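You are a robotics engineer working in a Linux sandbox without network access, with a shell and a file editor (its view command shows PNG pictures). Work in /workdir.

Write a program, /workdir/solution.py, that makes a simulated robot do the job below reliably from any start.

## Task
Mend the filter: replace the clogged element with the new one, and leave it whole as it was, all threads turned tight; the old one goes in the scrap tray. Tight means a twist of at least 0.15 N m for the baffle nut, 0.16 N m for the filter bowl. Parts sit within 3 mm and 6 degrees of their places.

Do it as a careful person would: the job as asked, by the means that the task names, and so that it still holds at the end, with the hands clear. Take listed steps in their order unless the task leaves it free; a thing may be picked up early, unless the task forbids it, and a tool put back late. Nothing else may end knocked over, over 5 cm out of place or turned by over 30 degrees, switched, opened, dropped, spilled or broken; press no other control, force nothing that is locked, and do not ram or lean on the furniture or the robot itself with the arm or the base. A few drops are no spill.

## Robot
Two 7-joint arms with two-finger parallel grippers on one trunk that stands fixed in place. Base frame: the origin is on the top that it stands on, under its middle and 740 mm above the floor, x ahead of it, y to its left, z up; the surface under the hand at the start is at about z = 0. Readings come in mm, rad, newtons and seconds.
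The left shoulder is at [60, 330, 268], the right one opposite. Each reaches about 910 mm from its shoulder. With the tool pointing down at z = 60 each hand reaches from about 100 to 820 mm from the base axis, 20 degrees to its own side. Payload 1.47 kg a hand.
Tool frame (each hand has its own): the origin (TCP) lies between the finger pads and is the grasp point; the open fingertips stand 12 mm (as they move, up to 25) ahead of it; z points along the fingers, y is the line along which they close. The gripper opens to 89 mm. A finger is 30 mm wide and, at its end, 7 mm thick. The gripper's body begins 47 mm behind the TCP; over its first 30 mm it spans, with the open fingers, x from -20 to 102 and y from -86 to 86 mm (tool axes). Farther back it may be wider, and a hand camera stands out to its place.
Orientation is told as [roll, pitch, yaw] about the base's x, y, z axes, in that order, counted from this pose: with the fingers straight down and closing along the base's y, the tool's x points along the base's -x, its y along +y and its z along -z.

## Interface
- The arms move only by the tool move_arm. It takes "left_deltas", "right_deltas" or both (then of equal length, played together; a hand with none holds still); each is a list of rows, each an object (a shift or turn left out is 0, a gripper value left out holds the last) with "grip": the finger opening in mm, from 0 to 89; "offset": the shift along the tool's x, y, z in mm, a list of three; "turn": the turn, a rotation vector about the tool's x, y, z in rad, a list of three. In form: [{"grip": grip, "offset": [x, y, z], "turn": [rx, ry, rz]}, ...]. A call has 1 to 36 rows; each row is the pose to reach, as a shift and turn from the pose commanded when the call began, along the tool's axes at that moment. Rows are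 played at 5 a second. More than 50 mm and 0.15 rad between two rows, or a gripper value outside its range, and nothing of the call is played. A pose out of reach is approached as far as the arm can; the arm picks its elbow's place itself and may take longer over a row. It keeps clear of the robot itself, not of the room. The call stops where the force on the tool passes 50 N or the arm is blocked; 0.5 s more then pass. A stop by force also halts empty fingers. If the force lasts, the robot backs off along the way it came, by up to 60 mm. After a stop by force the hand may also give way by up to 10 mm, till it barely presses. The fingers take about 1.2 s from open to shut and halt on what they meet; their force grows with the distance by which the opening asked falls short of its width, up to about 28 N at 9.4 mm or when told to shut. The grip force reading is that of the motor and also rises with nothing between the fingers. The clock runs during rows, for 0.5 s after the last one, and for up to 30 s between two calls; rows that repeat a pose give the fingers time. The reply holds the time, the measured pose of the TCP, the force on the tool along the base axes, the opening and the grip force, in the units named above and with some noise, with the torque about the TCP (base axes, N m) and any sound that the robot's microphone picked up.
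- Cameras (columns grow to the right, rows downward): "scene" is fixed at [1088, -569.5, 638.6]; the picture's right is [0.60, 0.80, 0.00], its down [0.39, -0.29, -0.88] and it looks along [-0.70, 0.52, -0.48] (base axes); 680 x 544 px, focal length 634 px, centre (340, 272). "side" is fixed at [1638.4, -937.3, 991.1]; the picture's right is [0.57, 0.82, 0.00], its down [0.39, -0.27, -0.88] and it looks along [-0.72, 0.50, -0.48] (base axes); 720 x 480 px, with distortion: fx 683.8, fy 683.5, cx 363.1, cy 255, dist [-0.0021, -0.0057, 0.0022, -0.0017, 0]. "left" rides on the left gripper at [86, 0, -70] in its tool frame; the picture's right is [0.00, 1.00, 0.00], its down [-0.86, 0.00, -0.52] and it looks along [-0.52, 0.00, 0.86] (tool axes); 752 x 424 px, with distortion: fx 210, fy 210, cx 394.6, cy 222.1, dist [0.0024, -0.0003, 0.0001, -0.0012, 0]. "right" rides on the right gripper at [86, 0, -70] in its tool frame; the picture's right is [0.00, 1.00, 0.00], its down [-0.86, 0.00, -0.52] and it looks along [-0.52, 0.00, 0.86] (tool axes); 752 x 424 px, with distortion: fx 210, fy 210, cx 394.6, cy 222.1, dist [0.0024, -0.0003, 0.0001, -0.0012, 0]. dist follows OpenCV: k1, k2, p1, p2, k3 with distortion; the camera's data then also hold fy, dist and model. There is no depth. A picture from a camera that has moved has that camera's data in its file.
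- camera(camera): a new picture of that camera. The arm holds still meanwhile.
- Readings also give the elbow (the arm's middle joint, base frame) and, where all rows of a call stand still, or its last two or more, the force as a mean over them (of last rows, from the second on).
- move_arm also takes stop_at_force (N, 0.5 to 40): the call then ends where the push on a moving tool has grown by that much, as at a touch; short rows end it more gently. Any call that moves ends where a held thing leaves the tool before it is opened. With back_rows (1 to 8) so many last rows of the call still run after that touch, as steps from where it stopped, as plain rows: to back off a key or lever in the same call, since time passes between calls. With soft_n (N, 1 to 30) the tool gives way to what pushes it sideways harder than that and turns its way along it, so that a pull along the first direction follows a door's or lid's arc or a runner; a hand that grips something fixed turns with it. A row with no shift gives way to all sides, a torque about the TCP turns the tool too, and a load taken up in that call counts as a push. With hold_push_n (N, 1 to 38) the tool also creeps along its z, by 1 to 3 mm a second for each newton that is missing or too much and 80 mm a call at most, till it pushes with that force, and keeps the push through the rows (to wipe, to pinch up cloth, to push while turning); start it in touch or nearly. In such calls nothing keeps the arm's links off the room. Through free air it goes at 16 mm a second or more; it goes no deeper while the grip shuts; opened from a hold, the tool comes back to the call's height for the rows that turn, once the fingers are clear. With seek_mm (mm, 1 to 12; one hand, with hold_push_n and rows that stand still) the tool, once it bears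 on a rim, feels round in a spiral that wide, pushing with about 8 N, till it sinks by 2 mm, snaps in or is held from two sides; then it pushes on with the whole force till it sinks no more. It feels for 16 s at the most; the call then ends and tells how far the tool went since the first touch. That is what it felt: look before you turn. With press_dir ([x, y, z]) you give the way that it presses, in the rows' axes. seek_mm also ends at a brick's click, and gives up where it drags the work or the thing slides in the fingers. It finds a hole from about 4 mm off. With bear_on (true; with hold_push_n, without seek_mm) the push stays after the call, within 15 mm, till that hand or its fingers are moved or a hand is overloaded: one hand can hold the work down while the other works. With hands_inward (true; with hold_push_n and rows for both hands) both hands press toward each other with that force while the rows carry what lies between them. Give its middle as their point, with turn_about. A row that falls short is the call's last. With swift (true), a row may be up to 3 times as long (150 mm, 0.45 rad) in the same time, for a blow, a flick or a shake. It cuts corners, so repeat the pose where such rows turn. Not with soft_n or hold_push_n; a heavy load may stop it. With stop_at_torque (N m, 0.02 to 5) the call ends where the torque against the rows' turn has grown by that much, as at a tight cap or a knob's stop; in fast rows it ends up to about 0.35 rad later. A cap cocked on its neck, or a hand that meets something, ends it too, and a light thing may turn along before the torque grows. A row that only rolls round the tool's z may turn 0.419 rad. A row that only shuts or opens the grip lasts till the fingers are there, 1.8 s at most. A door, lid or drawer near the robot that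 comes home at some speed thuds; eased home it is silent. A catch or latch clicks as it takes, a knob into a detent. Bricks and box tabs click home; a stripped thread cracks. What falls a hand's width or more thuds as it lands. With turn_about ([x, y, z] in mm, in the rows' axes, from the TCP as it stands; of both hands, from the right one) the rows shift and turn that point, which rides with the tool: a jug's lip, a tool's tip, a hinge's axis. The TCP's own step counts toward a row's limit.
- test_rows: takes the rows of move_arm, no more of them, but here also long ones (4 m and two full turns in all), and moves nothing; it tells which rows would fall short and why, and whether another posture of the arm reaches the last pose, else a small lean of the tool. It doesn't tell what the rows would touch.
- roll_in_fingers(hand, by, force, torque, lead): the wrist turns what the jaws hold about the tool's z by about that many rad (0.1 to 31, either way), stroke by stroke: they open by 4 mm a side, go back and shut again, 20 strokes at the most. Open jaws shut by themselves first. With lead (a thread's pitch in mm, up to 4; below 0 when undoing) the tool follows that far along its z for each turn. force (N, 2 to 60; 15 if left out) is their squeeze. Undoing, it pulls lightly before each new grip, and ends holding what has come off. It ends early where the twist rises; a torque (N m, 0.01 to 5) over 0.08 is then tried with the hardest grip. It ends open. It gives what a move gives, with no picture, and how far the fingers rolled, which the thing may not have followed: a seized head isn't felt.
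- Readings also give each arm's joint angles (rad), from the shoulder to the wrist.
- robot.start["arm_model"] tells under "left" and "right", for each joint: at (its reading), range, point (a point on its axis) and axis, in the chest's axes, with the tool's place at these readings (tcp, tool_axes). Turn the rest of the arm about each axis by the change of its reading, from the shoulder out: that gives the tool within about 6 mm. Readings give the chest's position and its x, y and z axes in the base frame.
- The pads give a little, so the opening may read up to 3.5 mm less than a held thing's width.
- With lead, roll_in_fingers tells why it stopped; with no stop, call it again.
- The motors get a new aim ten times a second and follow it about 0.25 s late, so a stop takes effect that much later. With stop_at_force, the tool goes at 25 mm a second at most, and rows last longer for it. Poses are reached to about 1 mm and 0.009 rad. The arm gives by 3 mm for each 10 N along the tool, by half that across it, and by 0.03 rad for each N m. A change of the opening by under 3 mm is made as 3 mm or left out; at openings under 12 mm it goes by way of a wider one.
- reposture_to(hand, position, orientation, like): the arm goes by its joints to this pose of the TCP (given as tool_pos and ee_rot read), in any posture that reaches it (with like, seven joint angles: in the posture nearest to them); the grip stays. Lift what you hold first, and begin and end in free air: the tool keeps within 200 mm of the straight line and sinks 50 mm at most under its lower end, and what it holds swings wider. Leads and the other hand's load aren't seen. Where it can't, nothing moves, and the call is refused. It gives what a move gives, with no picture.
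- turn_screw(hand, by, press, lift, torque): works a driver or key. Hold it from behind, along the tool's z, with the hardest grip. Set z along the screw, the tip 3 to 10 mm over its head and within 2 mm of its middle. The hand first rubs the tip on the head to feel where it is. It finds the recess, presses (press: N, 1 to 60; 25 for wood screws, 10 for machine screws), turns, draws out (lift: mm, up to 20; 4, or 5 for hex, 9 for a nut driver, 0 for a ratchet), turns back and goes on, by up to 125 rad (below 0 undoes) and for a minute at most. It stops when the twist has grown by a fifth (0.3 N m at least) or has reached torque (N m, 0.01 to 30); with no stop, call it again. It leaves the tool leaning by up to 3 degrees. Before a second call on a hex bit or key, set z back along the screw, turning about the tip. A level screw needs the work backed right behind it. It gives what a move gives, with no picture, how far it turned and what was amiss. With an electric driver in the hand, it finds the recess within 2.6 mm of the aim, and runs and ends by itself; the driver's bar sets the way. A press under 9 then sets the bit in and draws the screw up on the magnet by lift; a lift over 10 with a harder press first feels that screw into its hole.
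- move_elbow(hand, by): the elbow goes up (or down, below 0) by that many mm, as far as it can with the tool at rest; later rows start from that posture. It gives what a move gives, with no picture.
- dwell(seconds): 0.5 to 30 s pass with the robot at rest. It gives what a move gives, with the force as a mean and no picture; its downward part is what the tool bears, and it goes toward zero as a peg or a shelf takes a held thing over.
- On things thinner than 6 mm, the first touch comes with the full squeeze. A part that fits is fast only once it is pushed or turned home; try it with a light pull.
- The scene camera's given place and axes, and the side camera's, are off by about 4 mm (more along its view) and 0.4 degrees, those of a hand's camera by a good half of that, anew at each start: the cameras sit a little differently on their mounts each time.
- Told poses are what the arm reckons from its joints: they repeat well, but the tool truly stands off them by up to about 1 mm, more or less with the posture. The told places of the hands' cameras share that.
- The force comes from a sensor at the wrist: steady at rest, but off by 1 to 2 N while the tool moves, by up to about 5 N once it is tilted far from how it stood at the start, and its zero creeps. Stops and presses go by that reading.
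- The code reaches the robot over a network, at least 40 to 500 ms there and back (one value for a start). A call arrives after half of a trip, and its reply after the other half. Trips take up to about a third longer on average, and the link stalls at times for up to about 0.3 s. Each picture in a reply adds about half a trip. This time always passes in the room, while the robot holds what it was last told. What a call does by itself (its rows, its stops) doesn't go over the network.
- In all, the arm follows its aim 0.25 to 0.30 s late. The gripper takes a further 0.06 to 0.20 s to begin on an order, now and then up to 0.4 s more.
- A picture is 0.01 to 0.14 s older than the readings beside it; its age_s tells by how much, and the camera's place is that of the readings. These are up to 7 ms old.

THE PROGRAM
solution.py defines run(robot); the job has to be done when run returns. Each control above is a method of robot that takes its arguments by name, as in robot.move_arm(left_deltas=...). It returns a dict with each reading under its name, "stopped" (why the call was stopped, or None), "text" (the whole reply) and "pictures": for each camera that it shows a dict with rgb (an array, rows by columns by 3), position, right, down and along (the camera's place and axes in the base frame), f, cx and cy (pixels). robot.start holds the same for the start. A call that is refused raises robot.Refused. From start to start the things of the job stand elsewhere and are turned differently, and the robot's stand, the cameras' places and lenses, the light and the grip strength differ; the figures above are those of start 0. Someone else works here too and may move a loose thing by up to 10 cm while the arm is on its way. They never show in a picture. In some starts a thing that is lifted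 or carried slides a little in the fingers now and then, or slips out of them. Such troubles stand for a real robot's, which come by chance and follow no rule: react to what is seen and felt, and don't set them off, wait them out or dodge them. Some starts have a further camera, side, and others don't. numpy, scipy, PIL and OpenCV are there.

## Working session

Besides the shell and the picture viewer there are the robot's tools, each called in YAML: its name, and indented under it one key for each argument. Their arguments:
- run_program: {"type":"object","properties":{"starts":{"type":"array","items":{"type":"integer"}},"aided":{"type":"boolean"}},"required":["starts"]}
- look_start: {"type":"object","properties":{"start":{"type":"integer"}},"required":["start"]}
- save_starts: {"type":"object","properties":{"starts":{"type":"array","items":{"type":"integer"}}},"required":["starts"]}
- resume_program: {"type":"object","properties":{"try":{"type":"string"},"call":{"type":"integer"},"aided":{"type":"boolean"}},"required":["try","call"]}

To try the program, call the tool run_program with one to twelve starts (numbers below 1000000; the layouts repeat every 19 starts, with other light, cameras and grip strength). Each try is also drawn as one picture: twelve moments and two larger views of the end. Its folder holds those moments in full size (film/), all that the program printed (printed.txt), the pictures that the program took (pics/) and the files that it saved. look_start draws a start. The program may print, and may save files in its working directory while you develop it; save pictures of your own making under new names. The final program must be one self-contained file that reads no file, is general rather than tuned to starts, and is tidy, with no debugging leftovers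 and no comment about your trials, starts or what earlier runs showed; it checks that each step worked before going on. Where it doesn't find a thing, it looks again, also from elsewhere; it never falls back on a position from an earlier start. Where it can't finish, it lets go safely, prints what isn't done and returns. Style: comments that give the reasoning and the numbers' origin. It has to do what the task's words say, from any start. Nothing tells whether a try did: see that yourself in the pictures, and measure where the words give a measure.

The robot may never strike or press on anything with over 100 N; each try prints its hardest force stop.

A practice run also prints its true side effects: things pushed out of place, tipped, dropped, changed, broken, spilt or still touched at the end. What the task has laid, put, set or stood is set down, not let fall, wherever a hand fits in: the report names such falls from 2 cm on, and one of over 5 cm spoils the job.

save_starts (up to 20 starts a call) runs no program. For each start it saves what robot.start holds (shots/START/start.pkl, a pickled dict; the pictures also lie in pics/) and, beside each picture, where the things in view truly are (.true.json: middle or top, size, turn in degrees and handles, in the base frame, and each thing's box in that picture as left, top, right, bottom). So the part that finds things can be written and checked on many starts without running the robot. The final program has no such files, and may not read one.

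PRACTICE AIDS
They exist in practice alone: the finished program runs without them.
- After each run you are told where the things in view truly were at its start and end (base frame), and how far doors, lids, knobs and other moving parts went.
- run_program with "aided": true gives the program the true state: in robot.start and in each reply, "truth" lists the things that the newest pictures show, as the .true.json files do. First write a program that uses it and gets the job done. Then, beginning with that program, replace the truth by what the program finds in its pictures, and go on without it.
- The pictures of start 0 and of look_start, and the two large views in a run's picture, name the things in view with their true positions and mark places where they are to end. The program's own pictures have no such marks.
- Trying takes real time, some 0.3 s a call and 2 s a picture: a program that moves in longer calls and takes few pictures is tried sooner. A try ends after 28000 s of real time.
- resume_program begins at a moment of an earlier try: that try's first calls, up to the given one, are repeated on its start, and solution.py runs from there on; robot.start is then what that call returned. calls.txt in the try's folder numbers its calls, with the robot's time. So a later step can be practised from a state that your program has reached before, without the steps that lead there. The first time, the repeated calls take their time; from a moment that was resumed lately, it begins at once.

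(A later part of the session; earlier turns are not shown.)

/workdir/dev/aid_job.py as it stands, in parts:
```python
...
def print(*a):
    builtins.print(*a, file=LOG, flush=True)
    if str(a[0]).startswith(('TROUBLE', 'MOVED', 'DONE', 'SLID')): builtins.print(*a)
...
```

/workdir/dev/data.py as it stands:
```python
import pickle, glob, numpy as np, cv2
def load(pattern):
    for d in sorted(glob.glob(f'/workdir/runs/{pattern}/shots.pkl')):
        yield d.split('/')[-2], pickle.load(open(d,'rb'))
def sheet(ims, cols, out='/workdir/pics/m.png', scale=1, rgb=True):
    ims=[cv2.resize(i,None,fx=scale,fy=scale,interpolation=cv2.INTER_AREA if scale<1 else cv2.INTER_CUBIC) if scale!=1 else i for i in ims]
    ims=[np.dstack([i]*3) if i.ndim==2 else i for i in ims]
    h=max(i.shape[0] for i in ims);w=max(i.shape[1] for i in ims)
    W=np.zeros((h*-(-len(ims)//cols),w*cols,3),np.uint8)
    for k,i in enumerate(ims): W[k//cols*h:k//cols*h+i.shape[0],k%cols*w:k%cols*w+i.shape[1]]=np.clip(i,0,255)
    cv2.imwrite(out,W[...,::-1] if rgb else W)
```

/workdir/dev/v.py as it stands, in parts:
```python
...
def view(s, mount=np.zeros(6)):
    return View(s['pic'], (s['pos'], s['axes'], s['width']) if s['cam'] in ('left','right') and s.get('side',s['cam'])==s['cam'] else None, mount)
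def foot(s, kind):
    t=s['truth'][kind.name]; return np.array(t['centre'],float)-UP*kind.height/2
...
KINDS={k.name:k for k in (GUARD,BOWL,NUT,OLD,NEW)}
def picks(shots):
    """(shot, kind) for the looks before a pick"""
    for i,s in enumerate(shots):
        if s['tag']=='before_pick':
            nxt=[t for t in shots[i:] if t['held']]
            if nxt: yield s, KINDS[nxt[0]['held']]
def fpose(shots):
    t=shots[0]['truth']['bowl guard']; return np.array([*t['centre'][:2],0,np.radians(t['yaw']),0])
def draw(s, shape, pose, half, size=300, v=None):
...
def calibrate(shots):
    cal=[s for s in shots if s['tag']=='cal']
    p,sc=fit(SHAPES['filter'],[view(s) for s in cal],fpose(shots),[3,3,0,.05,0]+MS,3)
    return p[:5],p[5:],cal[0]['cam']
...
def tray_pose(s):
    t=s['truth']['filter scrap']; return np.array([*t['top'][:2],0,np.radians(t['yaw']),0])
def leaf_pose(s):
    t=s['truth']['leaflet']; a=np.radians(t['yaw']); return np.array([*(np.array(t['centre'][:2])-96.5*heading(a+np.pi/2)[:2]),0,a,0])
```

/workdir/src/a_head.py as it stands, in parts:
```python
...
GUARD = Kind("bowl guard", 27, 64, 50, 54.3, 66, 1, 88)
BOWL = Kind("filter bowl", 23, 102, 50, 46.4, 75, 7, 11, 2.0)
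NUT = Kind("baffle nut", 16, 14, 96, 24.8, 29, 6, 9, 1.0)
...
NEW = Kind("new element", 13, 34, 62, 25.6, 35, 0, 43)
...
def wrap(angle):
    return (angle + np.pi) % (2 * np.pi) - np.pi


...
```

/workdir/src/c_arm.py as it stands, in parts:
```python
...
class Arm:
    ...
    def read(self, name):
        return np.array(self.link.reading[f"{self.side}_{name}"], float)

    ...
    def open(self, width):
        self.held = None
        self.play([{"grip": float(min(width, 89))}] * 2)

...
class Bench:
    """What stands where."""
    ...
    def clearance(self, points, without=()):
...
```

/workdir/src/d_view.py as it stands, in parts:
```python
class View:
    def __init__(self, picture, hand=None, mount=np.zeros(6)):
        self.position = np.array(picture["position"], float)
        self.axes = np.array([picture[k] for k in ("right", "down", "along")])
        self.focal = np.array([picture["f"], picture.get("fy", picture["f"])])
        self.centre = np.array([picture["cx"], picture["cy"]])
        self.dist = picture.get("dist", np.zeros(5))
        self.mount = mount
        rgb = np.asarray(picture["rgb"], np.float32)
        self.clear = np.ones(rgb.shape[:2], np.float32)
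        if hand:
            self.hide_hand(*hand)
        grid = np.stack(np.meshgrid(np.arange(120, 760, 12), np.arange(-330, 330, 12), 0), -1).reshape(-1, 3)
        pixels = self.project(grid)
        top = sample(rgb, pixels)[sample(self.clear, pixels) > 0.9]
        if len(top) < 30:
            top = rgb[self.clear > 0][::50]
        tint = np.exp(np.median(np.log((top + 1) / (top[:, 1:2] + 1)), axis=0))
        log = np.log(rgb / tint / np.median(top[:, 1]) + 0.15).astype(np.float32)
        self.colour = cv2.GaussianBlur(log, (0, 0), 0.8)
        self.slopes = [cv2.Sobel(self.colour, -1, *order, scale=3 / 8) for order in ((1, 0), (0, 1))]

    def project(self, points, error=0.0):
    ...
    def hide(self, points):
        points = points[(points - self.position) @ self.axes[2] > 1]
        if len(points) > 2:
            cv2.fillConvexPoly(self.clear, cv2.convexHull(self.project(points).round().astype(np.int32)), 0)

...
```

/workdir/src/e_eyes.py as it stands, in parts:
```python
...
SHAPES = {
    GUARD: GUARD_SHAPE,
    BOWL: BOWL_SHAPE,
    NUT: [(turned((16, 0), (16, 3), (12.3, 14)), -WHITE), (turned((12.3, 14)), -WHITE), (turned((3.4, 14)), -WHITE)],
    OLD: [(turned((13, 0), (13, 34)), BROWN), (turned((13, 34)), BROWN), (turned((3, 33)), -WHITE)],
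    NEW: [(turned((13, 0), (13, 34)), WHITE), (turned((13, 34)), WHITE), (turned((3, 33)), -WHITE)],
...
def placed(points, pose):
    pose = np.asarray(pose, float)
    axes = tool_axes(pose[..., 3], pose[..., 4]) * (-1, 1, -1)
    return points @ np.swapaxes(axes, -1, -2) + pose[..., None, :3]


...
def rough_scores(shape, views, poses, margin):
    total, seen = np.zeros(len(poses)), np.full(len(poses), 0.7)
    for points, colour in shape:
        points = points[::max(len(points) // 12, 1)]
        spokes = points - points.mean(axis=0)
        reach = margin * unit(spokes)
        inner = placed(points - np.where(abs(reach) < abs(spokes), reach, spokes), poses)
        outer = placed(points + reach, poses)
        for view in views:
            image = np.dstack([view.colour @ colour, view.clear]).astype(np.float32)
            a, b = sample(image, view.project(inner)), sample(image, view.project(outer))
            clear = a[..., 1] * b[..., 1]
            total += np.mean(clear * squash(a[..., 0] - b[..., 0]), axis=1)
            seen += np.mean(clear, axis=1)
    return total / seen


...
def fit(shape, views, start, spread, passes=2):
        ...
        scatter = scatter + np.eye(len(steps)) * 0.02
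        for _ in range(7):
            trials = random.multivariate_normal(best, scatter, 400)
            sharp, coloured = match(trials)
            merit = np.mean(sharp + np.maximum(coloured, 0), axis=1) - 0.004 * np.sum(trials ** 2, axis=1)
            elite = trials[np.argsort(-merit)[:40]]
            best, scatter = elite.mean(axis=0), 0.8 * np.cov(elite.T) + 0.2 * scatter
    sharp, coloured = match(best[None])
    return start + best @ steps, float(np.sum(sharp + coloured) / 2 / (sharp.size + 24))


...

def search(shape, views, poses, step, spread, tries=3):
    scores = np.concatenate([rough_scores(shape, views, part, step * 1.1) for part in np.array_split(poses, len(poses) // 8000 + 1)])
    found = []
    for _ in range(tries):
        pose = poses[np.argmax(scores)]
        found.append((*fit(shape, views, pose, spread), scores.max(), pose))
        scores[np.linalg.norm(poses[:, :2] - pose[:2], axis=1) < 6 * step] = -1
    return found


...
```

View /workdir/pics/m.png

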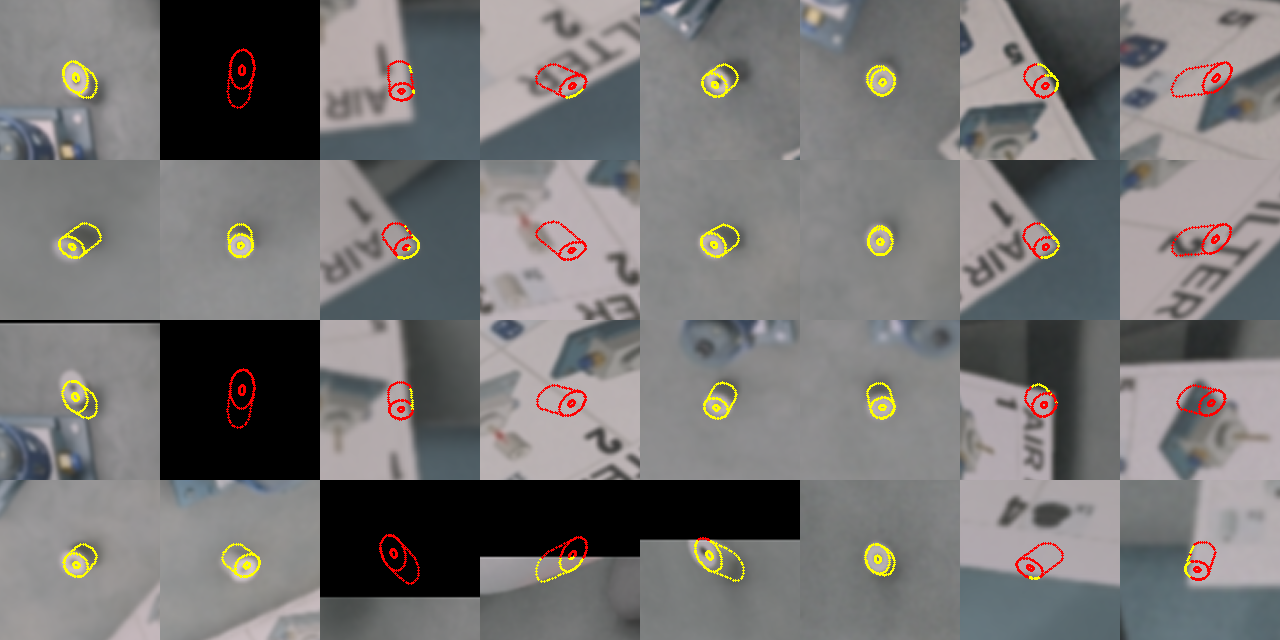

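```bash
cd /workdir && python3 - <<'E'
s=open('src/e_eyes.py').read()
s=s[:s.index('\n\ndef search')]
s=s.replace("total, seen = np.zeros(len(poses)), np.full(len(poses), 0.7)","total, seen = np.zeros((2, len(poses)))")
s=s.replace("    return total / seen","    return total / np.maximum(seen + 0.1 * len(shape), len(shape))")
s=s.replace("float(np.sum(sharp + coloured) / 2 / (sharp.size + 24))","float(np.sum(sharp + coloured) / 2 / max(sharp.size, 40 * len(shape)))")
s+='''

def search(shape, views, poses, step, turn, tries=6):
    scores = np.concatenate([rough_scores(shape, views, part, step * 1.1) for part in np.array_split(poses, len(poses) // 8000 + 1)])
    found = []
    for _ in range(tries):
        pose = poses[np.argmax(scores)]
        found.append((*fit(shape, views, pose, 0.6 * np.array([step, step, 0, turn, 0])), scores.max(), pose))
        near = np.linalg.norm(poses[:, :2] - pose[:2], axis=1) < 2.5 * step
        scores[near & (abs(wrap(poses[:, 3] - pose[3])) < 1.5 * turn + 0.01)] = -1
    return found


def grid(step, yaws=(0,), z=0, tilt=0, centre=(520, 0), half=(480, 600)):
    axes = [np.arange(c - h, c + h + 1, step) for c, h in zip(centre, half)]
    return np.stack(np.meshgrid(*axes, z, yaws, tilt), axis=-1).reshape(-1, 5).astype(float)
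'''
open('src/e_eyes.py','w').write(s)
s=open('src/d_view.py').read()
s=s.replace("self.clear = np.ones(rgb.shape[:2], np.float32)","self.clear = np.pad(np.ones(np.subtract(rgb.shape[:2], 4), np.float32), 2)")
s=s.replace("""            cv2.fillConvexPoly(self.clear, cv2.convexHull(self.project(points).round().astype(np.int32)), 0)""","""            cv2.fillConvexPoly(self.clear, cv2.convexHull(self.project(points).round().astype(np.int32)), 0)""")
open('src/d_view.py','w').write(s)
E
cat > /tmp/a.py <<'E'
import sys,time; sys.path.insert(0,'/workdir/dev')
from v import *
np.set_printoptions(precision=0,suppress=True,linewidth=170)
mode=sys.argv[1]
for n,sh in list(load('0[12][089]_*')):
    P=[s for s in sh if s['tag']=='park' and s['cam']!='scene']
    if not P: continue
    S=P if mode=='p' else [s for s in sh if s['tag']=='park' and s['cam']=='scene']
    V=[view(s) for s in S]; out=n[9:]; t0=time.time()
    for name,T,step,turn,span in (('leaflet',leaf_pose(P[-1]) if 'leaflet' in P[-1]['truth'] else np.zeros(5),22,.15,2*np.pi),('filter',fpose(sh),11,.32,np.pi),('tray',tray_pose(P[-1]),12,.27,np.pi),(NEW,np.r_[foot(P[-1],NEW),0,0],5,0,0)):
        G=grid(step,np.arange(0,span,turn) if turn else 0)
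        if name!='leaflet':
            b=Bench(); b.leaflet=L[[0,1,3]]; G=G[b.clearance(G[:,:3])>15]
        F=sorted(search(SHAPES[name],V,G,step,turn),key=lambda f:-f[1]); p,sc,r,_=F[0]
        if name=='leaflet':
            L=p
            for v in V: v.hide(placed(SHAPES[name][0][0],L))
        e=np.linalg.norm(p[:2]-T[:2]); other=max([f[1] for f in F if np.linalg.norm(f[0][:2]-p[:2])>20]+[0])
        out+=f" |{'!!' if e>15 and T.any() else ''} {e if T.any() else -1:.0f} {wrap(2*(p[3]-T[3]))/2:.2f} s{sc:.2f}/{other:.2f}"
    print(out,round(time.time()-t0))
E
export OMP_NUM_THREADS=1; python3 /tmp/a.py p > /tmp/p.txt & python3 /tmp/a.py s > /tmp/s.txt; wait; cat /tmp/p.txt; echo; cat /tmp/s.txt
```

```text
1 | 2 -0.01 s0.83/0.40 | 3 -0.01 s0.58/0.15 | 4 0.00 s0.42/0.35 | 3 0.00 s0.66/0.22 7
13 | 2 -0.00 s0.78/0.49 | 0 -0.03 s0.57/0.21 | 2 -0.03 s0.75/0.45 | 1 0.00 s0.53/0.23 6
16 | -1 0.14 s0.81/0.47 | 2 -0.06 s0.56/0.14 | 2 0.01 s0.72/0.00 | 4 0.00 s0.44/0.12 7
17 | 4 -0.01 s0.85/0.19 | 3 -0.02 s0.60/0.13 | 2 0.01 s0.75/0.37 | 4 0.00 s0.68/0.19 6
18 | 3 0.00 s0.69/0.19 | 3 -0.01 s0.56/0.20 | 5 -0.02 s0.68/0.24 | 4 0.00 s0.64/0.27 6
6 | 2 -0.01 s0.86/0.46 | 2 -0.00 s0.54/0.20 | 3 -0.01 s0.77/0.33 | 3 0.00 s0.66/0.34 6
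19 | 1 0.00 s0.73/0.21 | 2 -0.02 s0.52/0.17 | 2 -0.00 s0.68/0.33 | 3 0.00 s0.40/0.16 7
21 | -1 -0.08 s0.77/0.27 | 1 -0.02 s0.61/0.17 | 3 -0.00 s0.69/0.21 | 1 0.00 s0.62/0.18 7
22 | 2 -0.00 s0.80/0.42 | 2 0.00 s0.52/0.23 | 2 0.00 s0.71/0.00 | 0 0.00 s0.60/0.20 6
23 | 2 0.01 s0.85/0.49 | 4 0.01 s0.53/0.09 | 6 -0.02 s0.77/0.00 | 3 0.00 s0.57/0.23 7
24 | -1 -0.12 s0.81/0.46 | 4 -0.04 s0.61/0.13 | 3 0.02 s0.72/0.00 | 4 0.00 s0.57/0.11 7
26 | 3 -0.01 s0.72/0.12 | 3 0.03 s0.53/0.18 | 1 -0.01 s0.74/0.34 | 1 0.00 s0.38/0.27 7
27 | -1 -0.02 s0.78/0.43 | 3 -0.06 s0.56/0.14 | 4 -0.00 s0.69/0.00 | 1 0.00 s0.42/0.18 7
28 | 2 0.00 s0.83/0.43 | 3 0.02 s0.57/0.16 | 5 0.01 s0.69/0.40 | 2 0.00 s0.53/0.14 7
41 | 0 0.00 s0.82/0.48 | 2 -0.02 s0.57/0.17 | 2 -0.02 s0.78/0.34 | 2 0.00 s0.54/0.27 6
44 | 7 -0.01 s0.72/0.41 | 7 0.00 s0.57/0.21 | 6 -0.01 s0.76/0.31 | 8 0.00 s0.62/0.31 6
46 | -1 -0.03 s0.76/0.39 | 2 -0.06 s0.57/0.17 | 7 -0.00 s0.70/0.00 | 4 0.00 s0.46/0.14 6
48 | 3 -0.01 s0.66/0.35 | 5 0.06 s0.54/0.22 | 5 0.01 s0.70/0.37 | 3 0.00 s0.51/0.30 6
49 | 2 0.01 s0.84/0.41 | 2 -0.03 s0.55/0.13 | 2 0.01 s0.68/0.30 | 2 0.00 s0.61/0.19 6
50 | 1 0.00 s0.82/0.41 | 2 0.05 s0.52/0.20 | 3 0.00 s0.74/0.46 | 4 0.00 s0.36/0.21 7
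51 | 3 -0.00 s0.84/0.48 | 2 0.01 s0.57/0.15 | 3 -0.01 s0.74/0.37 | 3 0.00 s0.63/0.17 6
52 | 5 0.00 s0.72/0.35 | 4 0.02 s0.40/0.16 | 3 0.00 s0.62/0.00 | 5 0.00 s0.35/0.18 6
53 | 2 0.00 s0.63/0.30 | 2 -0.01 s0.52/0.15 | 1 0.02 s0.63/0.43 | 3 0.00 s0.50/0.14 6
54 | 1 0.00 s0.81/0.45 | 3 0.00 s0.61/0.13 | 4 0.01 s0.72/0.00 | 3 0.00 s0.53/0.15 6
55 | 2 -0.01 s0.78/0.41 | 3 0.03 s0.54/0.11 | 2 0.01 s0.71/0.36 | 4 0.00 s0.52/0.20 7
56 | 1 0.01 s0.74/0.46 | 2 0.01 s0.51/0.18 | 1 -0.00 s0.73/0.38 | 2 0.00 s0.55/0.23 6

1 |!! 242 -1.32 s0.27/0.16 |!! 777 0.98 s0.26/0.22 | 3 0.00 s0.51/0.32 |!! 306 0.00 s0.36/0.25 4
13 | 1 0.01 s0.76/0.39 | 9 -0.03 s0.64/0.16 | 9 0.01 s0.73/0.39 | 5 0.00 s0.72/0.29 4
16 | -1 0.12 s0.86/0.27 | 15 0.00 s0.64/0.11 | 11 0.00 s0.68/0.26 | 13 0.00 s0.67/0.24 4
17 | 7 -0.00 s0.86/0.34 | 4 0.02 s0.66/0.33 | 8 0.02 s0.58/0.19 | 3 0.00 s0.78/0.24 4
18 |!! 16 0.01 s0.46/0.29 | 10 0.03 s0.65/0.11 | 14 0.01 s0.68/0.26 |!! 263 0.00 s0.25/0.25 4
6 |!! 758 -0.40 s0.25/0.22 |!! 366 1.17 s0.19/0.14 | 10 0.00 s0.49/0.23 |!! 340 0.00 s0.30/0.24 4
19 | 7 0.01 s0.86/0.24 | 4 0.00 s0.66/0.23 | 2 0.02 s0.29/0.12 | 3 0.00 s0.59/0.28 4
21 | -1 -0.09 s0.80/0.34 | 12 -0.00 s0.62/0.16 | 12 0.02 s0.57/0.10 | 14 0.00 s0.61/0.36 4
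22 |!! 330 -0.27 s0.17/0.17 | 10 0.01 s0.60/0.26 | 10 -0.00 s0.76/0.33 | 12 0.00 s0.67/0.44 4
23 |!! 28 0.02 s0.75/0.41 |!! 18 -1.16 s0.51/0.15 | 15 0.00 s0.67/0.29 |!! 20 0.00 s0.63/0.34 4
24 | -1 -0.12 s0.73/0.29 | 12 -0.03 s0.62/0.23 | 8 0.00 s0.60/0.31 | 14 0.00 s0.58/0.37 4
26 | 1 -0.01 s0.60/0.42 | 1 0.03 s0.66/0.20 | 4 0.00 s0.56/0.30 | 3 0.00 s0.54/0.33 4
27 | -1 -0.03 s0.85/0.26 | 9 0.02 s0.63/0.15 | 8 -0.00 s0.54/0.29 | 9 0.00 s0.65/0.33 4
28 | 11 -0.01 s0.88/0.17 | 7 0.02 s0.68/0.14 | 6 0.00 s0.67/0.27 | 6 0.00 s0.60/0.26 4
41 | 5 0.01 s0.76/0.32 | 3 -0.00 s0.63/0.20 | 2 -0.01 s0.51/0.29 | 3 0.00 s0.57/0.31 4
44 |!! 22 -0.01 s0.91/0.39 |!! 16 0.02 s0.61/0.11 |!! 17 -0.00 s0.53/0.35 |!! 16 0.00 s0.73/0.28 4
46 | -1 -0.03 s0.89/0.29 | 6 0.01 s0.67/0.14 | 6 0.00 s0.61/0.33 | 7 0.00 s0.60/0.29 4
48 | 14 -0.00 s0.89/0.38 | 9 -0.00 s0.65/0.14 | 6 0.02 s0.41/0.23 | 10 0.00 s0.72/0.29 4
49 | 7 0.01 s0.81/0.23 | 7 0.01 s0.66/0.18 | 8 0.01 s0.63/0.12 | 8 0.00 s0.79/0.28 4
50 | 9 0.01 s0.84/0.42 | 12 0.01 s0.68/0.13 | 13 -0.02 s0.72/0.00 | 11 0.00 s0.74/0.33 4
51 | 5 0.02 s0.83/0.49 | 8 0.01 s0.66/0.18 | 11 0.01 s0.72/0.36 | 7 0.00 s0.80/0.24 4
52 |!! 19 0.01 s0.66/0.32 | 14 0.02 s0.62/0.21 | 12 0.02 s0.64/0.33 |!! 15 0.00 s0.60/0.28 4
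53 | 4 -0.00 s0.85/0.11 | 5 -0.01 s0.65/0.18 | 4 -0.01 s0.68/0.32 | 6 0.00 s0.66/0.25 4
54 | 9 0.01 s0.65/0.28 | 9 -0.02 s0.62/0.12 | 3 -0.01 s0.62/0.28 | 9 0.00 s0.67/0.36 4
55 |!! 51 -0.01 s0.46/0.41 | 3 0.01 s0.63/0.12 |!! 20 -1.53 s0.20/0.19 | 3 0.00 s0.70/0.28 4
56 | 11 0.00 s0.79/0.19 | 13 -0.02 s0.62/0.18 |!! 15 -0.00 s0.61/0.35 | 13 0.00 s0.70/0.33 4
```

```bash
cd /workdir && cat > /tmp/a.py <<'E'
import sys,time; sys.path.insert(0,'/workdir/dev')
from v import *
np.set_printoptions(precision=2,suppress=True,linewidth=170)
R={}; bad=[]
runs=list(load('020_*'))[int(sys.argv[1])::2]
for n,sh in runs:
    f,m,cam=calibrate(sh); b=Bench(); b.filter=f[[0,1,3]]
    P=[s for s in sh if s['tag']=='park' and s['cam']!='scene']
    L=max(search(SHAPES['leaflet'],[view(s) for s in P],grid(22,np.arange(0,6.28,.15)),22,.15),key=lambda f:f[1])[0]; b.leaflet=L[[0,1,3]]
    for s in sh:
        if s['tag'] not in('before_pick','after_put','after_on','before_put') or s['cam']!=cam: continue
        v=view(s,m); v.hide(placed(SHAPES['leaflet'][0][0],L))
        for k in KINDS.values():
            T=foot(s,k)
            if T[2]>6 or s['held']==k.name or s['truth'][k.name]['tilt']>5: continue
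            d=np.linalg.norm(T[:2]-s['pos'][:2])
            if d>150: continue
            step={GUARD:7,BOWL:5,NUT:4}.get(k,4)
            G=grid(step,z=T[2].round(),centre=T[:2]+[11.3,-7.7],half=(140,140)); G=G[b.clearance(G[:,:3],('robot',))>8]
            F=sorted(search(SHAPES[k],[v],G,step,0,4),key=lambda f:-f[1])
            tr=max([f[1] for f in F if np.linalg.norm(f[0][:2]-T[:2])<4]+[0]); fa=[f for f in F if np.linalg.norm(f[0][:2]-T[:2])>=4]
            fs=fa[0][1] if fa else 0
            R.setdefault((k.name,d<30),[]).append((tr,fs))
            if fs>0.33 or (d<30 and tr<0.42): bad.append((draw(s,SHAPES[k],fa[0][0] if fs>0.33 else np.r_[T,0,0],60,160,v),(n[9:],s['tag'],k.name,round(tr,2),round(fs,2))))
pickle.dump((R,bad),open(f'/tmp/r{sys.argv[1]}.pkl','wb'))
E
export OMP_NUM_THREADS=1; python3 /tmp/a.py 0 & python3 /tmp/a.py 1; wait; python3 - <<'E'
import sys; sys.path.insert(0,'/workdir/dev')
from data import *
np.set_printoptions(precision=2,suppress=True,linewidth=170)
R={};B=[]
for i in (0,1):
    r,b=pickle.load(open(f'/tmp/r{i}.pkl','rb')); B+=b
    for k in r: R.setdefault(k,[]).extend(r[k])
for k in sorted(R):
    a=np.array(R[k]); print(k,len(a),'true',np.percentile(a[:,0],[0,10,25,50,100]),'false',np.percentile(a[:,1],[50,90,100]))
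print([b[1] for b in B][:27]); sheet([b[0] for b in B][:27],9)
E
```

```text
('baffle nut', np.False_) 11 true [0.   0.   0.   0.   0.67] false [0.25 0.33 0.34]
('baffle nut', np.True_) 21 true [0.   0.4  0.55 0.59 0.66] false [0.19 0.24 0.29]
('bowl guard', np.False_) 55 true [0.   0.12 0.29 0.5  0.7 ] false [0.08 0.16 0.54]
('bowl guard', np.True_) 21 true [0.56 0.57 0.57 0.59 0.63] false [0.07 0.1  0.45]
('clogged element', np.False_) 1 true [0. 0. 0. 0. 0.] false [0.24 0.24 0.24]
('clogged element', np.True_) 11 true [0.   0.   0.   0.   0.56] false [0.19 0.22 0.23]
('filter bowl', np.False_) 22 true [0.   0.   0.   0.09 0.5 ] false [0.19 0.31 0.42]
('filter bowl', np.True_) 21 true [0.47 0.51 0.53 0.54 0.6 ] false [0.19 0.38 0.44]
('new element', np.False_) 32 true [0.   0.   0.39 0.73 0.81] false [0.23 0.32 0.35]
('new element', np.True_) 15 true [0.65 0.67 0.69 0.73 0.79] false [0.19 0.26 0.32]
[('41', 'after_put', 'clogged element', 0, 0.19), ('49', 'after_put', 'filter bowl', 0.54, 0.41), ('49', 'after_put', 'baffle nut', 0, 0.21), ('49', 'before_pick', 'baffle nut', 0, 0.22), ('49', 'before_pick', 'filter bowl', 0.59, 0.34), ('51', 'after_put', 'clogged element', 0, 0.19), ('53', 'before_put', 'new element', 0.72, 0.34), ('53', 'after_put', 'clogged element', 0, 0.12), ('44', 'after_put', 'filter bowl', 0.57, 0.38), ('44', 'before_put', 'new element', 0, 0.34), ('44', 'after_put', 'new element', 0, 0.35), ('44', 'after_put', 'clogged element', 0, 0.17), ('44', 'before_pick', 'filter bowl', 0.53, 0.44), ('48', 'after_put', 'clogged element', 0, 0.22), ('48', 'before_pick', 'bowl guard', 0.61, 0.45), ('50', 'after_put', 'clogged element', 0, 0.18), ('50', 'before_pick', 'baffle nut', 0.4, 0.19), ('50', 'before_pick', 'filter bowl', 0.55, 0.33), ('52', 'after_put',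 'filter bowl', 0.54, 0.38), ('52', 'after_put', 'baffle nut', 0, 0.34), ('52', 'after_put', 'clogged element', 0, 0.2), ('54', 'after_put', 'bowl guard', 0.42, 0.46), ('54', 'after_put', 'filter bowl', 0.49, 0.33), ('54', 'after_put', 'clogged element', 0, 0.16), ('54', 'before_pick', 'filter bowl', 0, 0.42), ('54', 'after_on', 'bowl guard', 0.42, 0.54), ('54', 'after_on', 'baffle nut', 0.67, 0.33)]
```

View /workdir/pics/m.png

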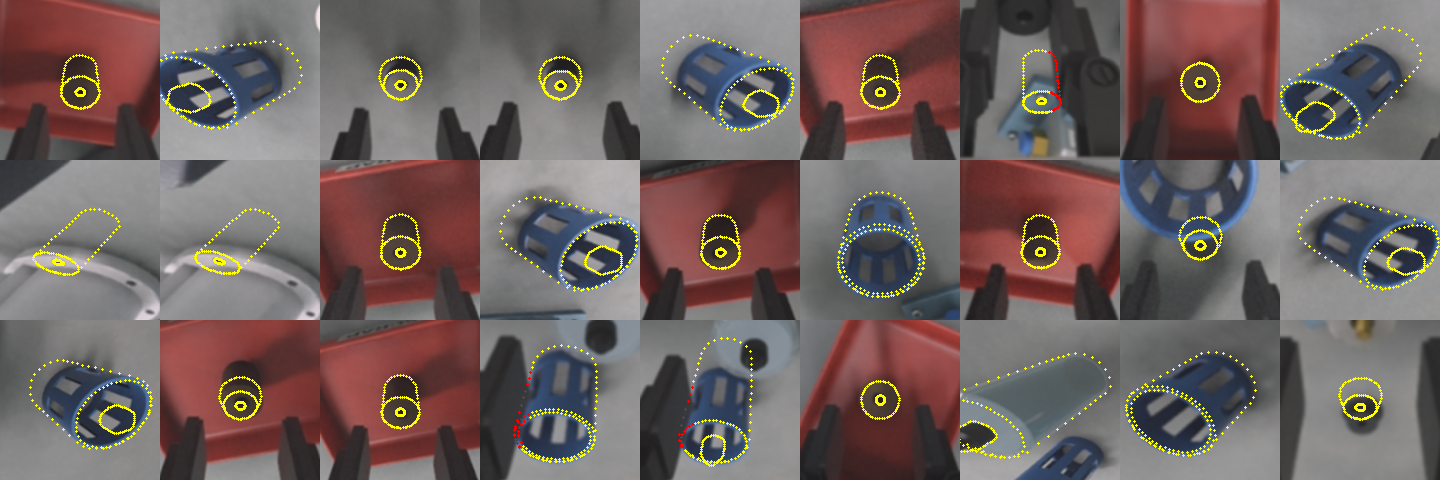

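```bash
cd /workdir && sed -i 's/(turned((13, 0), (13, 34)), BROWN), (turned((13, 34)), BROWN)/(turned((13, 0), (13, 34)), -WHITE), (turned((13, 34)), -WHITE)/; /^BROWN/d' src/e_eyes.py && cat > /tmp/a.py <<'E'
import sys,time; sys.path.insert(0,'/workdir/dev')
from v import *
np.set_printoptions(precision=2,suppress=True,linewidth=170)
n,sh=next(load('020_start49')); f,m,cam=calibrate(sh)
s=[s for s,k in picks(sh) if k is NUT][0]; v=view(s,m); T=np.r_[foot(s,NUT),0,0]
print(T,fit(SHAPES[NUT],[v],T,[2,2,0,0,0])[1],[rough_scores([p],[v],T[None],4.4) for p in SHAPES[NUT]])
G=grid(4,centre=T[:2],half=(140,140)); r=rough_scores(SHAPES[NUT],[v],G,4.4)
n=int(np.sqrt(len(G)))
print(r.max(),G[r.argmax()])
sheet([s['pic']['rgb'],cv2.resize(np.clip(r.reshape(n,n)*500,0,255),(424,424),interpolation=0)],2)
E
python3 /tmp/a.py
```

```text
[ 496. -380.    0.    0.    0.] 0.44446685441280614 [array([0.39]), array([-0.09]), array([0.89])]
0.6636467485716849 [ 488. -364.    0.    0.    0.]
```

View /workdir/pics/m.png

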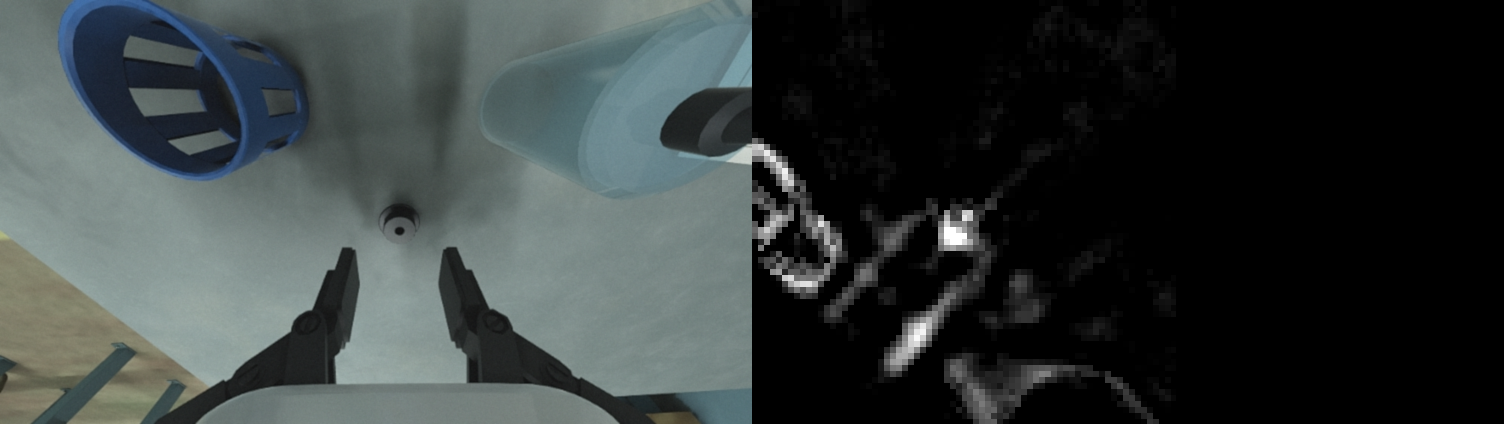

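```bash
cd /workdir && cat > /tmp/a.py <<'E'
import sys,time; sys.path.insert(0,'/workdir/dev')
from data import *
for n,sh in load('020_*'):
    a,b=sh[0]['truth'],sh[-1]['truth']
    print(n[9:],[(k[-4:],round((b[k]['yaw']-a[k]['yaw']+180)%360-180),b[k]['centre'][2]-a[k]['centre'][2]) for k in('baffle nut','filter bowl','bowl guard')])
E
python3 /tmp/a.py; grep -h ROLL runs/020_start41/log.txt | cut -c1-330; grep -h -B1 -A1 "pop" runs/020_start4[14]/log.txt | cut -c1-260; grep -h -B7 -A3 "snap" runs/020_start4[14]/log.txt | cut -c1-200; grep -B3 -A16 "TOUCH 115" runs/020_start48/log.txt | cut -c1-220
```

```text
41 [(' nut', -16, 0.0), ('bowl', 13, 0.0), ('uard', 1, 0.0)]
44 [(' nut', -92, 0.0), ('bowl', 10, 0.0), ('uard', -1, 0.0)]
46 [(' nut', -137, 0.0), ('bowl', 61, 0.0), ('uard', 0, 0.0)]
48 [(' nut', -9, 0.0), ('bowl', 22, 0.0), ('uard', 0, 1.0)]
49 [(' nut', -27, 0.0), ('bowl', 76, 0.0), ('uard', 6, 0.0)]
50 [(' nut', -29, 0.0), ('bowl', 19, 0.0), ('uard', 0, 0.0)]
51 [(' nut', -14, -96.0), ('bowl', 87, -50.0), ('uard', -27, -50.0)]
52 [(' nut', 17, -96.0), ('bowl', 34, -50.0), ('uard', -20, -50.0)]
53 [(' nut', -29, 0.0), ('bowl', -13, 0.0), ('uard', 1, 0.0)]
54 [(' nut', 13, 0.0), ('bowl', 166, 0.0), ('uard', 0, 0.0)]
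55 [(' nut', -13, 0.0), ('bowl', 72, 0.0), ('uard', 0, 0.0)]
56 [(' nut', 38, -96.0), ('bowl', -12, -50.0), ('uard', 8, -50.0)]
ROLL {'hand': 'right', 'by': -31, 'force': 30, 'lead': -2.0} [0.0, -0.02, 0.0] {'stopped': None, 'time_s': 117.4, 'fingers rolled': -14.329, 'strokes': 6}
ROLL {'hand': 'right', 'by': -31, 'force': 30, 'lead': -2.0} [0.01, 0.01, -0.01] {'stopped': 'it has come off its thread and is still held', 'time_s': 150.1, 'fingers rolled': -6.283, 'strokes': 3}
ROLL {'hand': 'right', 'by': -31, 'force': 30, 'lead': -1.0} [-0.06, 0.01, -0.02] {'stopped': None, 'time_s': 236.1, 'fingers rolled': -14.137, 'strokes': 6}
ROLL {'hand': 'right', 'by': -31, 'force': 30, 'lead': -1.0} [-0.03, -0.03, -0.01] {'stopped': None, 'time_s': 311.2, 'fingers rolled': -15.708, 'strokes': 6}
ROLL {'hand': 'right', 'by': -31, 'force': 30, 'lead': -1.0} [-0.06, -0.06, -0.02] {'stopped': 'it has come off its thread and is still held', 'time_s': 356.9, 'fingers rolled': -9.425, 'strokes': 4}
ROLL {'hand': 'right', 'by': 31, 'force': 30, 'lead': 1.0, 'torque': 0.22} [0.0, -0.01, -0.02] {'stopped': None, 'time_s': 516.2, 'fingers rolled': 17.628, 'strokes': 7}
ROLL {'hand': 'right', 'by': 31, 'force': 30, 'lead': 1.0, 'torque': 0.22} [-0.03, -0.02, -0.01] {'stopped': None, 'time_s': 578.9, 'fingers rolled': 15.359, 'strokes': 6}
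ROLL {'hand': 'right', 'by': 31, 'force': 30, 'lead': 1.0, 'torque': 0.22} [0.01, -0.02, 0.0] {'stopped': 'the twist at the wrist rose to the torque asked for', 'time_s': 615.0, 'fingers rolled': 4.712, 'strokes': 4}
ROLL {'hand': 'right', 'by': 1.5, 'force': 30, 'lead': 1.0, 'torque': 0.3} [0.0, -0.04, -0.01] {'stopped': 'the twist at the wrist rose to the torque asked for', 'time_s': 629.9, 'fingers rolled': 0.698, 'strokes': 2}
ROLL {'hand': 'right', 'by': 31, 'force': 30, 'lead': 2.0, 'torque': 0.22} [0.01, 0.0, 0.0] {'stopped': None, 'time_s': 721.4, 'fingers rolled': 17.453, 'strokes': 7}
ROLL {'hand': 'right', 'by': 31, 'force': 30, 'lead': 2.0, 'torque': 0.22} [0.0, -0.04, -0.01] {'stopped': 'the twist at the wrist rose to the torque asked for', 'time_s': 746.6, 'fingers rolled': 1.082, 'strokes': 3}
ROLL {'hand': 'right', 'by': 1.5, 'force': 30, 'lead': 2.0, 'torque': 0.3} [0.01, 0.0, -0.01] {'stopped': 'the twist at the wrist rose to the torque asked for', 'time_s': 760.1, 'fingers rolled': 0.017, 'strokes': 2}
  30.0 r move [172.1, -181.5, 116.2, 2.91, 0.0] w=54.5 F=[-0.1, 0.2, 0.2] elb=(r186 rad-215 out-126) 
  32.2 r move [172.0, -181.6, 135.8, 2.91, 0.0] w=54.5 F=[-0.5, 0.0, -0.7] elb=(r186 rad-219 out-132) rel=[-0.   0.4 33.8] tilt=0 ['heard: pop']
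  34.8 r move [172.6, -181.8, 238.0, 2.91, 0.0] w=54.5 F=[0.0, 0.2, -0.3] elb=(r186 rad-211 out-144) rel=[-0.7  0.3 34. ] tilt=0 
--
  31.8 r move [193.0, -150.2, 115.4, 2.92, -0.0] w=54.4 F=[-0.1, 0.1, 0.3] elb=(r224 rad-165 out-102) 
  34.2 r move [193.4, -150.0, 135.7, 2.92, -0.0] w=54.4 F=[-0.2, 0.3, -0.2] elb=(r224 rad-172 out-106) rel=[-0.3 -0.1 33.7] tilt=0 ['heard: pop']
  36.9 r move [192.7, -150.5, 238.4, 2.92, 0.0] w=54.4 F=[0.0, 0.3, -0.2] elb=(r223 rad-187 out-119) rel=[ 0.1 -0.5 33.4] tilt=0 
TOUCH 115 115.2 48.1
  794.5 r move [172.2, -181.3, 138.6, 3.02, -0.0] w=48.1 F=[-0.6, -0.2, 3.6] elb=(r186 rad-224 out-103) 
  795.5 r move [171.9, -181.4, 138.4, 3.02, -0.0] w=48.1 F=[0.2, -0.1, 7.0] elb=(r186 rad-225 out-103) 
  796.5 r move [172.4, -181.2, 138.3, 3.02, -0.0] w=48.3 F=[-1.4, -0.6, 9.0] elb=(r186 rad-224 out-103) 
  797.5 r move [171.9, -180.8, 138.1, 3.02, 0.0] w=49.2 F=[-1.0, -2.3, 13.8] elb=(r186 rad-224 out-103) 
  798.5 r move [172.5, -180.4, 137.6, 3.02, 0.0] w=49.7 F=[-2.8, -3.4, 16.2] elb=(r187 rad-222 out-103) 
  799.5 r move [172.3, -180.1, 137.4, 3.02, 0.0] w=49.9 F=[-2.0, -4.6, 18.8] elb=(r187 rad-222 out-103) 
  800.5 r move [171.9, -180.9, 136.4, 3.02, 0.0] w=49.9 F=[-3.9, -4.2, 19.6] elb=(r186 rad-222 out-103) ['heard: snap']
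  801.6 r move [171.4, -182.8, 137.3, 3.02, -0.0] w=48.3 F=[0.1, 1.9, 0.0] elb=(r185 rad-227 out-103) ['stopped in row 2 (right hand): the held thing left the tool; the commanded pose is now the measu
  802.6 r move [172.2, -182.8, 149.7, 3.02, -0.0] w=48.1 F=[-0.7, 0.5, 0.8] elb=(r185 rad-228 out-104) 
  803.6 r move [172.2, -182.8, 149.7, 3.02, -0.0] w=48.1 F=[-0.4, 0.5, 1.1] elb=(r185 rad-228 out-104) 
--
TOUCH 115 115.1 48.5
  806.1 r move [193.1, -149.7, 138.5, 3.07, 0.0] w=48.5 F=[0.8, 0.3, 3.2] elb=(r224 rad-175 out-101) 
  807.2 r move [193.0, -149.7, 138.3, 3.07, 0.0] w=48.5 F=[0.7, -0.1, 6.9] elb=(r224 rad-176 out-101) 
  808.4 r move [193.1, -149.4, 138.2, 3.07, 0.0] w=48.8 F=[0.6, -0.6, 9.3] elb=(r224 rad-175 out-102) 
  809.5 r move [193.6, -148.8, 137.7, 3.07, 0.0] w=49.6 F=[-0.4, -2.2, 13.4] elb=(r225 rad-174 out-101) 
  810.7 r move [193.6, -148.8, 137.6, 3.07, 0.0] w=49.6 F=[-0.3, -2.4, 15.6] elb=(r225 rad-174 out-101) 
  811.9 r move [194.0, -148.6, 137.3, 3.07, 0.01] w=50.0 F=[-0.3, -3.4, 17.8] elb=(r226 rad-174 out-101) 
  813.0 r move [193.7, -148.8, 136.3, 3.07, 0.0] w=50.3 F=[-3.0, -4.0, 20.5] elb=(r225 rad-173 out-101) ['heard: snap']
  814.5 r move [192.2, -151.7, 137.1, 3.07, 0.0] w=48.8 F=[1.7, 2.8, 0.6] elb=(r222 rad-178 out-101) ['stopped in row 2 (right hand): the held thing left the tool; the commanded pose is now the measur
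  815.6 r move [193.0, -150.1, 150.1, 3.07, 0.0] w=48.5 F=[1.0, 0.8, 0.5] elb=(r224 rad-181 out-104) 
  816.8 r move [192.9, -150.1, 149.9, 3.07, 0.0] w=48.5 F=[1.0, 0.7, 0.4] elb=(r224 rad-180 out-103) 
  811.1 r move [243.6, -111.2, 150.7, 2.4, -0.01] w=65.5 F=[0.2, -0.2, 0.6] elb=(r286 rad-103 out-96) 
  812.7 r move [243.5, -111.2, 150.6, 2.4, -0.01] w=47.9 F=[-0.3, -0.6, 0.8] elb=(r286 rad-103 out-96) 
  813.9 r move [243.6, -111.5, 149.7, 2.41, -0.0] w=47.9 F=[-0.5, -0.7, 0.0] elb=(r285 rad-104 out-96) ["stopped in row 2 (right hand): the force on the tool changed by as much as was asked; the commanded pose now lies o
TOUCH 115 126.2 47.9
  815.1 r move [243.4, -111.0, 148.7, 2.41, 0.0] w=47.9 F=[-0.5, -0.5, 1.4] elb=(r286 rad-102 out-97) 
  816.3 r move [243.2, -111.3, 146.9, 2.41, 0.0] w=47.6 F=[0.3, 0.2, 0.9] elb=(r285 rad-102 out-97) 
  817.5 r move [243.1, -111.3, 145.6, 2.41, 0.0] w=47.6 F=[0.3, 0.0, 0.5] elb=(r285 rad-101 out-96) 
  818.7 r move [243.3, -111.2, 143.5, 2.41, 0.0] w=47.6 F=[0.1, 0.1, 0.8] elb=(r285 rad-100 out-96) 
  819.9 r move [243.2, -111.3, 142.7, 2.41, 0.0] w=47.6 F=[0.1, 0.1, 0.6] elb=(r285 rad-100 out-96) 
  821.1 r move [243.0, -110.9, 140.6, 2.41, 0.01] w=47.9 F=[0.1, -1.3, 1.0] elb=(r285 rad-98 out-95) 
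  822.3 r move [242.9, -110.9, 139.7, 2.41, 0.01] w=47.9 F=[-0.1, -0.5, 1.2] elb=(r285 rad-98 out-96) 
  823.5 r move [242.8, -110.8, 138.2, 2.41, 0.0] w=47.9 F=[0.1, -0.2, 1.8] elb=(r285 rad-97 out-94) 
  824.7 r move [242.9, -110.6, 138.1, 2.41, 0.0] w=47.9 F=[-0.7, -1.2, 5.3] elb=(r286 rad-97 out-95) 
  825.9 r move [243.0, -110.5, 137.9, 2.41, 0.01] w=48.3 F=[-1.7, -2.1, 8.1] elb=(r286 rad-96 out-94) 
  827.1 r move [243.2, -110.3, 137.7, 2.41, 0.01] w=48.6 F=[-2.3, -3.1, 10.5] elb=(r286 rad-95 out-94) 
  828.3 r move [243.4, -110.4, 137.5, 2.41, 0.0] w=49.7 F=[-4.4, -2.4, 14.7] elb=(r286 rad-95 out-94) 
  829.8 r move [242.8, -111.5, 141.6, 2.4, 0.0] w=47.6 F=[0.1, 0.0, 0.7] elb=(r285 rad-101 out-96) ['stopped in row 2 (right hand): the held thing left the tool; the commanded pose is now the measured one']
  831.0 r move [242.9, -111.5, 149.8, 2.4, 0.0] w=47.6 F=[0.2, 0.0, 0.5] elb=(r285 rad-103 out-97) 
  832.2 r move [242.9, -111.5, 149.6, 2.4, 0.0] w=47.6 F=[0.1, 0.1, 0.5] elb=(r285 rad-103 out-97) 
  834.1 r move [242.7, -110.8, 138.4, 2.4, -0.0] w=47.9 F=[0.0, -0.2, 1.8] elb=(r285 rad-97 out-95) ["stopped in row 6 (right hand): the force on the tool changed by as much as was asked; the commanded pose now lies on t
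```

```bash
cd /workdir && grep -h "^high" runs/020_*/log.txt | sort | awk '{printf "%s; ", $0} END {print ""}' | cut -c1-2500; grep -h -B1 "high after seek" runs/020_*/log.txt | grep -v "^--" | cut -c1-420 | head -20; grep -l -i "spiral\|felt round\|first touch" runs/00*/printed.txt runs/01[0-2]*/printed.txt 2>/dev/null | head
```

```text
high after seek -0.2; high after seek -0.2; high after seek -0.7; high after seek -0.9; high after seek 0.2; high after seek 0.2; high after seek 0.4; high baffle nut -0.2 [0.3 0.1]; high baffle nut -0.3 [ 0.  -0.1]; high baffle nut -0.3 [0.2 0. ]; high baffle nut -0.6 [1.  0.3]; high baffle nut 0.2 [ 0.1 -0.3]; high baffle nut 0.4 [-0.  0.]; high baffle nut 0.7 [-0.8  0. ]; high baffle nut 1.7 [0.4 0. ]; high baffle nut 3.0 [0.3 0.8]; high bowl guard 0.3 [-0.1  0.4]; high bowl guard 0.4 [0.5 0. ]; high bowl guard 0.6 [-0.2  0.2]; high bowl guard 0.6 [-0.5  0.2]; high bowl guard 0.8 [0.2 0. ]; high bowl guard 0.8 [0.8 0.2]; high bowl guard 1.3 [ 0.2 -0.5]; high bowl guard 1.5 [-0.2 -0.3]; high bowl guard 33.7 [0.4 0.6]; high filter bowl -0.3 [0.3 0.1]; high filter bowl -0.4 [0.2 0. ]; high filter bowl -0.5 [-0.3  0.1]; high filter bowl -0.6 [0.1 0.3]; high filter bowl -0.9 [0.7 0.1]; high filter bowl -1.1 [-0.4  0.6]; high filter bowl -1.1 [-0.5 -0.2]; high filter bowl -1.2 [-0.3 -0.5]; high filter bowl -1.2 [0.  0.5]; high new element -0.1 [ 0.5 -0.3]; high new element 0.0 [0.1 0.2]; high new element 0.1 [0.  0.1]; high new element 0.2 [ 0.  -0.6]; high new element 0.3 [0.9 0.3]; high new element 0.6 [-0.1  1. ]; high new element 41.1 [ 0.8 -0.6]; high new element 41.4 [-0.1  0.3]; high new element 41.6 [ 0.3 -0.1]; high new element 41.8 [0.1 0.9]; high new element 42.6 [0.9 0.1]; 
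  425.8 r move [172.1, -181.6, 97.2, 2.78, -0.01] w=26.9 F=[-0.4, 0.0, 1.2] elb=(r186 rad-212 out91) rel=[ 0.2  0.4 18.2] tilt=0 ['the right tool went since the first touch: [-1.0, 0.3, -42.2]', 'stopped in row 5 (right hand): it sank and bears again, or is held from two sides; the commanded pose is now the measured one']
high after seek 0.2
  451.9 r move [171.0, -181.2, 130.1, 2.77, 0.0] w=24.8 F=[-0.1, -0.6, 1.1] elb=(r186 rad-223 out95) rel=[ 1.2  0.3 21.1] tilt=0 ['the right tool went since the first touch: [-1.3, 0.1, -3.4]', 'stopped in row 5 (right hand): it sank and bears again, or is held from two sides; the commanded pose is now the measured one']
high after seek -0.9
  451.9 r move [242.7, -110.3, 96.3, 5.02, -0.01] w=26.2 F=[0.0, 1.5, 4.9] elb=(r286 rad-66 out95) rel=[-0.6 -0.1 17.3] tilt=0 ['the right tool went since the first touch: [-0.3, 0.1, -0.5]']
high after seek -0.7
  808.4 r move [314.2, -182.0, 116.8, 2.51, 0.01] w=54.0 F=[0.0, -0.2, 1.0] elb=(r294 rad-75 out-62) rel=[-1.3  0.6 33.8] tilt=0 ['the right tool went since the first touch: [-0.8, 0.1, -33.9]', 'stopped in row 5 (right hand): it sank and bears again, or is held from two sides; the commanded pose is now the measured one']
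high after seek -0.2
  423.9 r move [499.8, -58.0, 97.2, 3.82, 0.01] w=26.0 F=[0.3, -0.2, 1.1] elb=(r517 rad142 out71) rel=[-0.1  0.2 18.2] tilt=0 ['the right tool went since the first touch: [-0.7, -1.0, 0.0]', 'stopped in row 5 (right hand): it sank and bears again, or is held from two sides; the commanded pose is now the measured one']
high after seek 0.2
  439.8 r move [313.3, -182.3, 97.4, 5.98, 0.0] w=26.0 F=[-0.1, 0.0, 0.4] elb=(r293 rad-53 out177) rel=[ 0.3  0.2 18.4] tilt=0 ['the right tool went since the first touch: [0.3, -1.4, 0.1]', 'stopped in row 5 (right hand): it sank and bears again, or is held from two sides; the commanded pose is now the measured one']
high after seek 0.4
  496.4 l move [598.9, 57.2, 96.8, 4.31, 0.0] w=26.8 F=[1.6, -0.9, 0.8] elb=(r604 rad204 out-12) rel=[-0.2 -0.  17.8] tilt=0 ['the left tool went since the first touch: [-1.5, 0.7, 0.0]', 'stopped in row 5 (left hand): it sank and bears again, or is held from two sides; the commanded pose is now the measured one']
high after seek -0.2
runs/007_start0/printed.txt
runs/009_start0/printed.txt
```

```bash
cd /workdir && grep -h -i "seek\|felt\|held from" runs/00*/printed.txt runs/01[0-4]*/printed.txt 2>/dev/null | cut -c1-450 | head -14; ls runs | head -30
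```

```text
seek         t=461.0 p=[500.4, -57.3, 100.1] r=[0.002, -0.001, -1.569] F=[0.0, 0.5, 0.8] T=[-0.09, 0.03, 0.0] w=25.6 g=27.3 stop=stopped in row 5 (right hand): it sank and bears again, or is held from two sides; the com
seek         t=485.5 p=[500.3, -56.7, 130.6] r=[-0.002, 0.018, -1.566] F=[-0.1, 0.7, 0.9] T=[-0.03, -0.01, -0.02] w=24.8 g=27.6 stop=stopped in row 5 (right hand): it sank and bears again, or is held from two sides; the com
seek         t=679.8 p=[497.3, -63.1, 132.4] r=[0.033, 0.005, -1.592] F=[9.8, -1.4, 6.4] T=[-0.18, -0.61, -0.05] w=45.5 g=27.4 stop=
002_start0
003_start0
004_start0
005_start0
006_start0
007_start0
008_start0
009_start0
010_start0
011_start0
012_start3
012_start8
013_start8
014_start3
014_start8
015_start13
015_start3
016_start3
017_start1
017_start16
017_start18
017_start6
018_start1
018_start13
018_start16
018_start17
018_start18
018_start6
019_start19
019_start21
```

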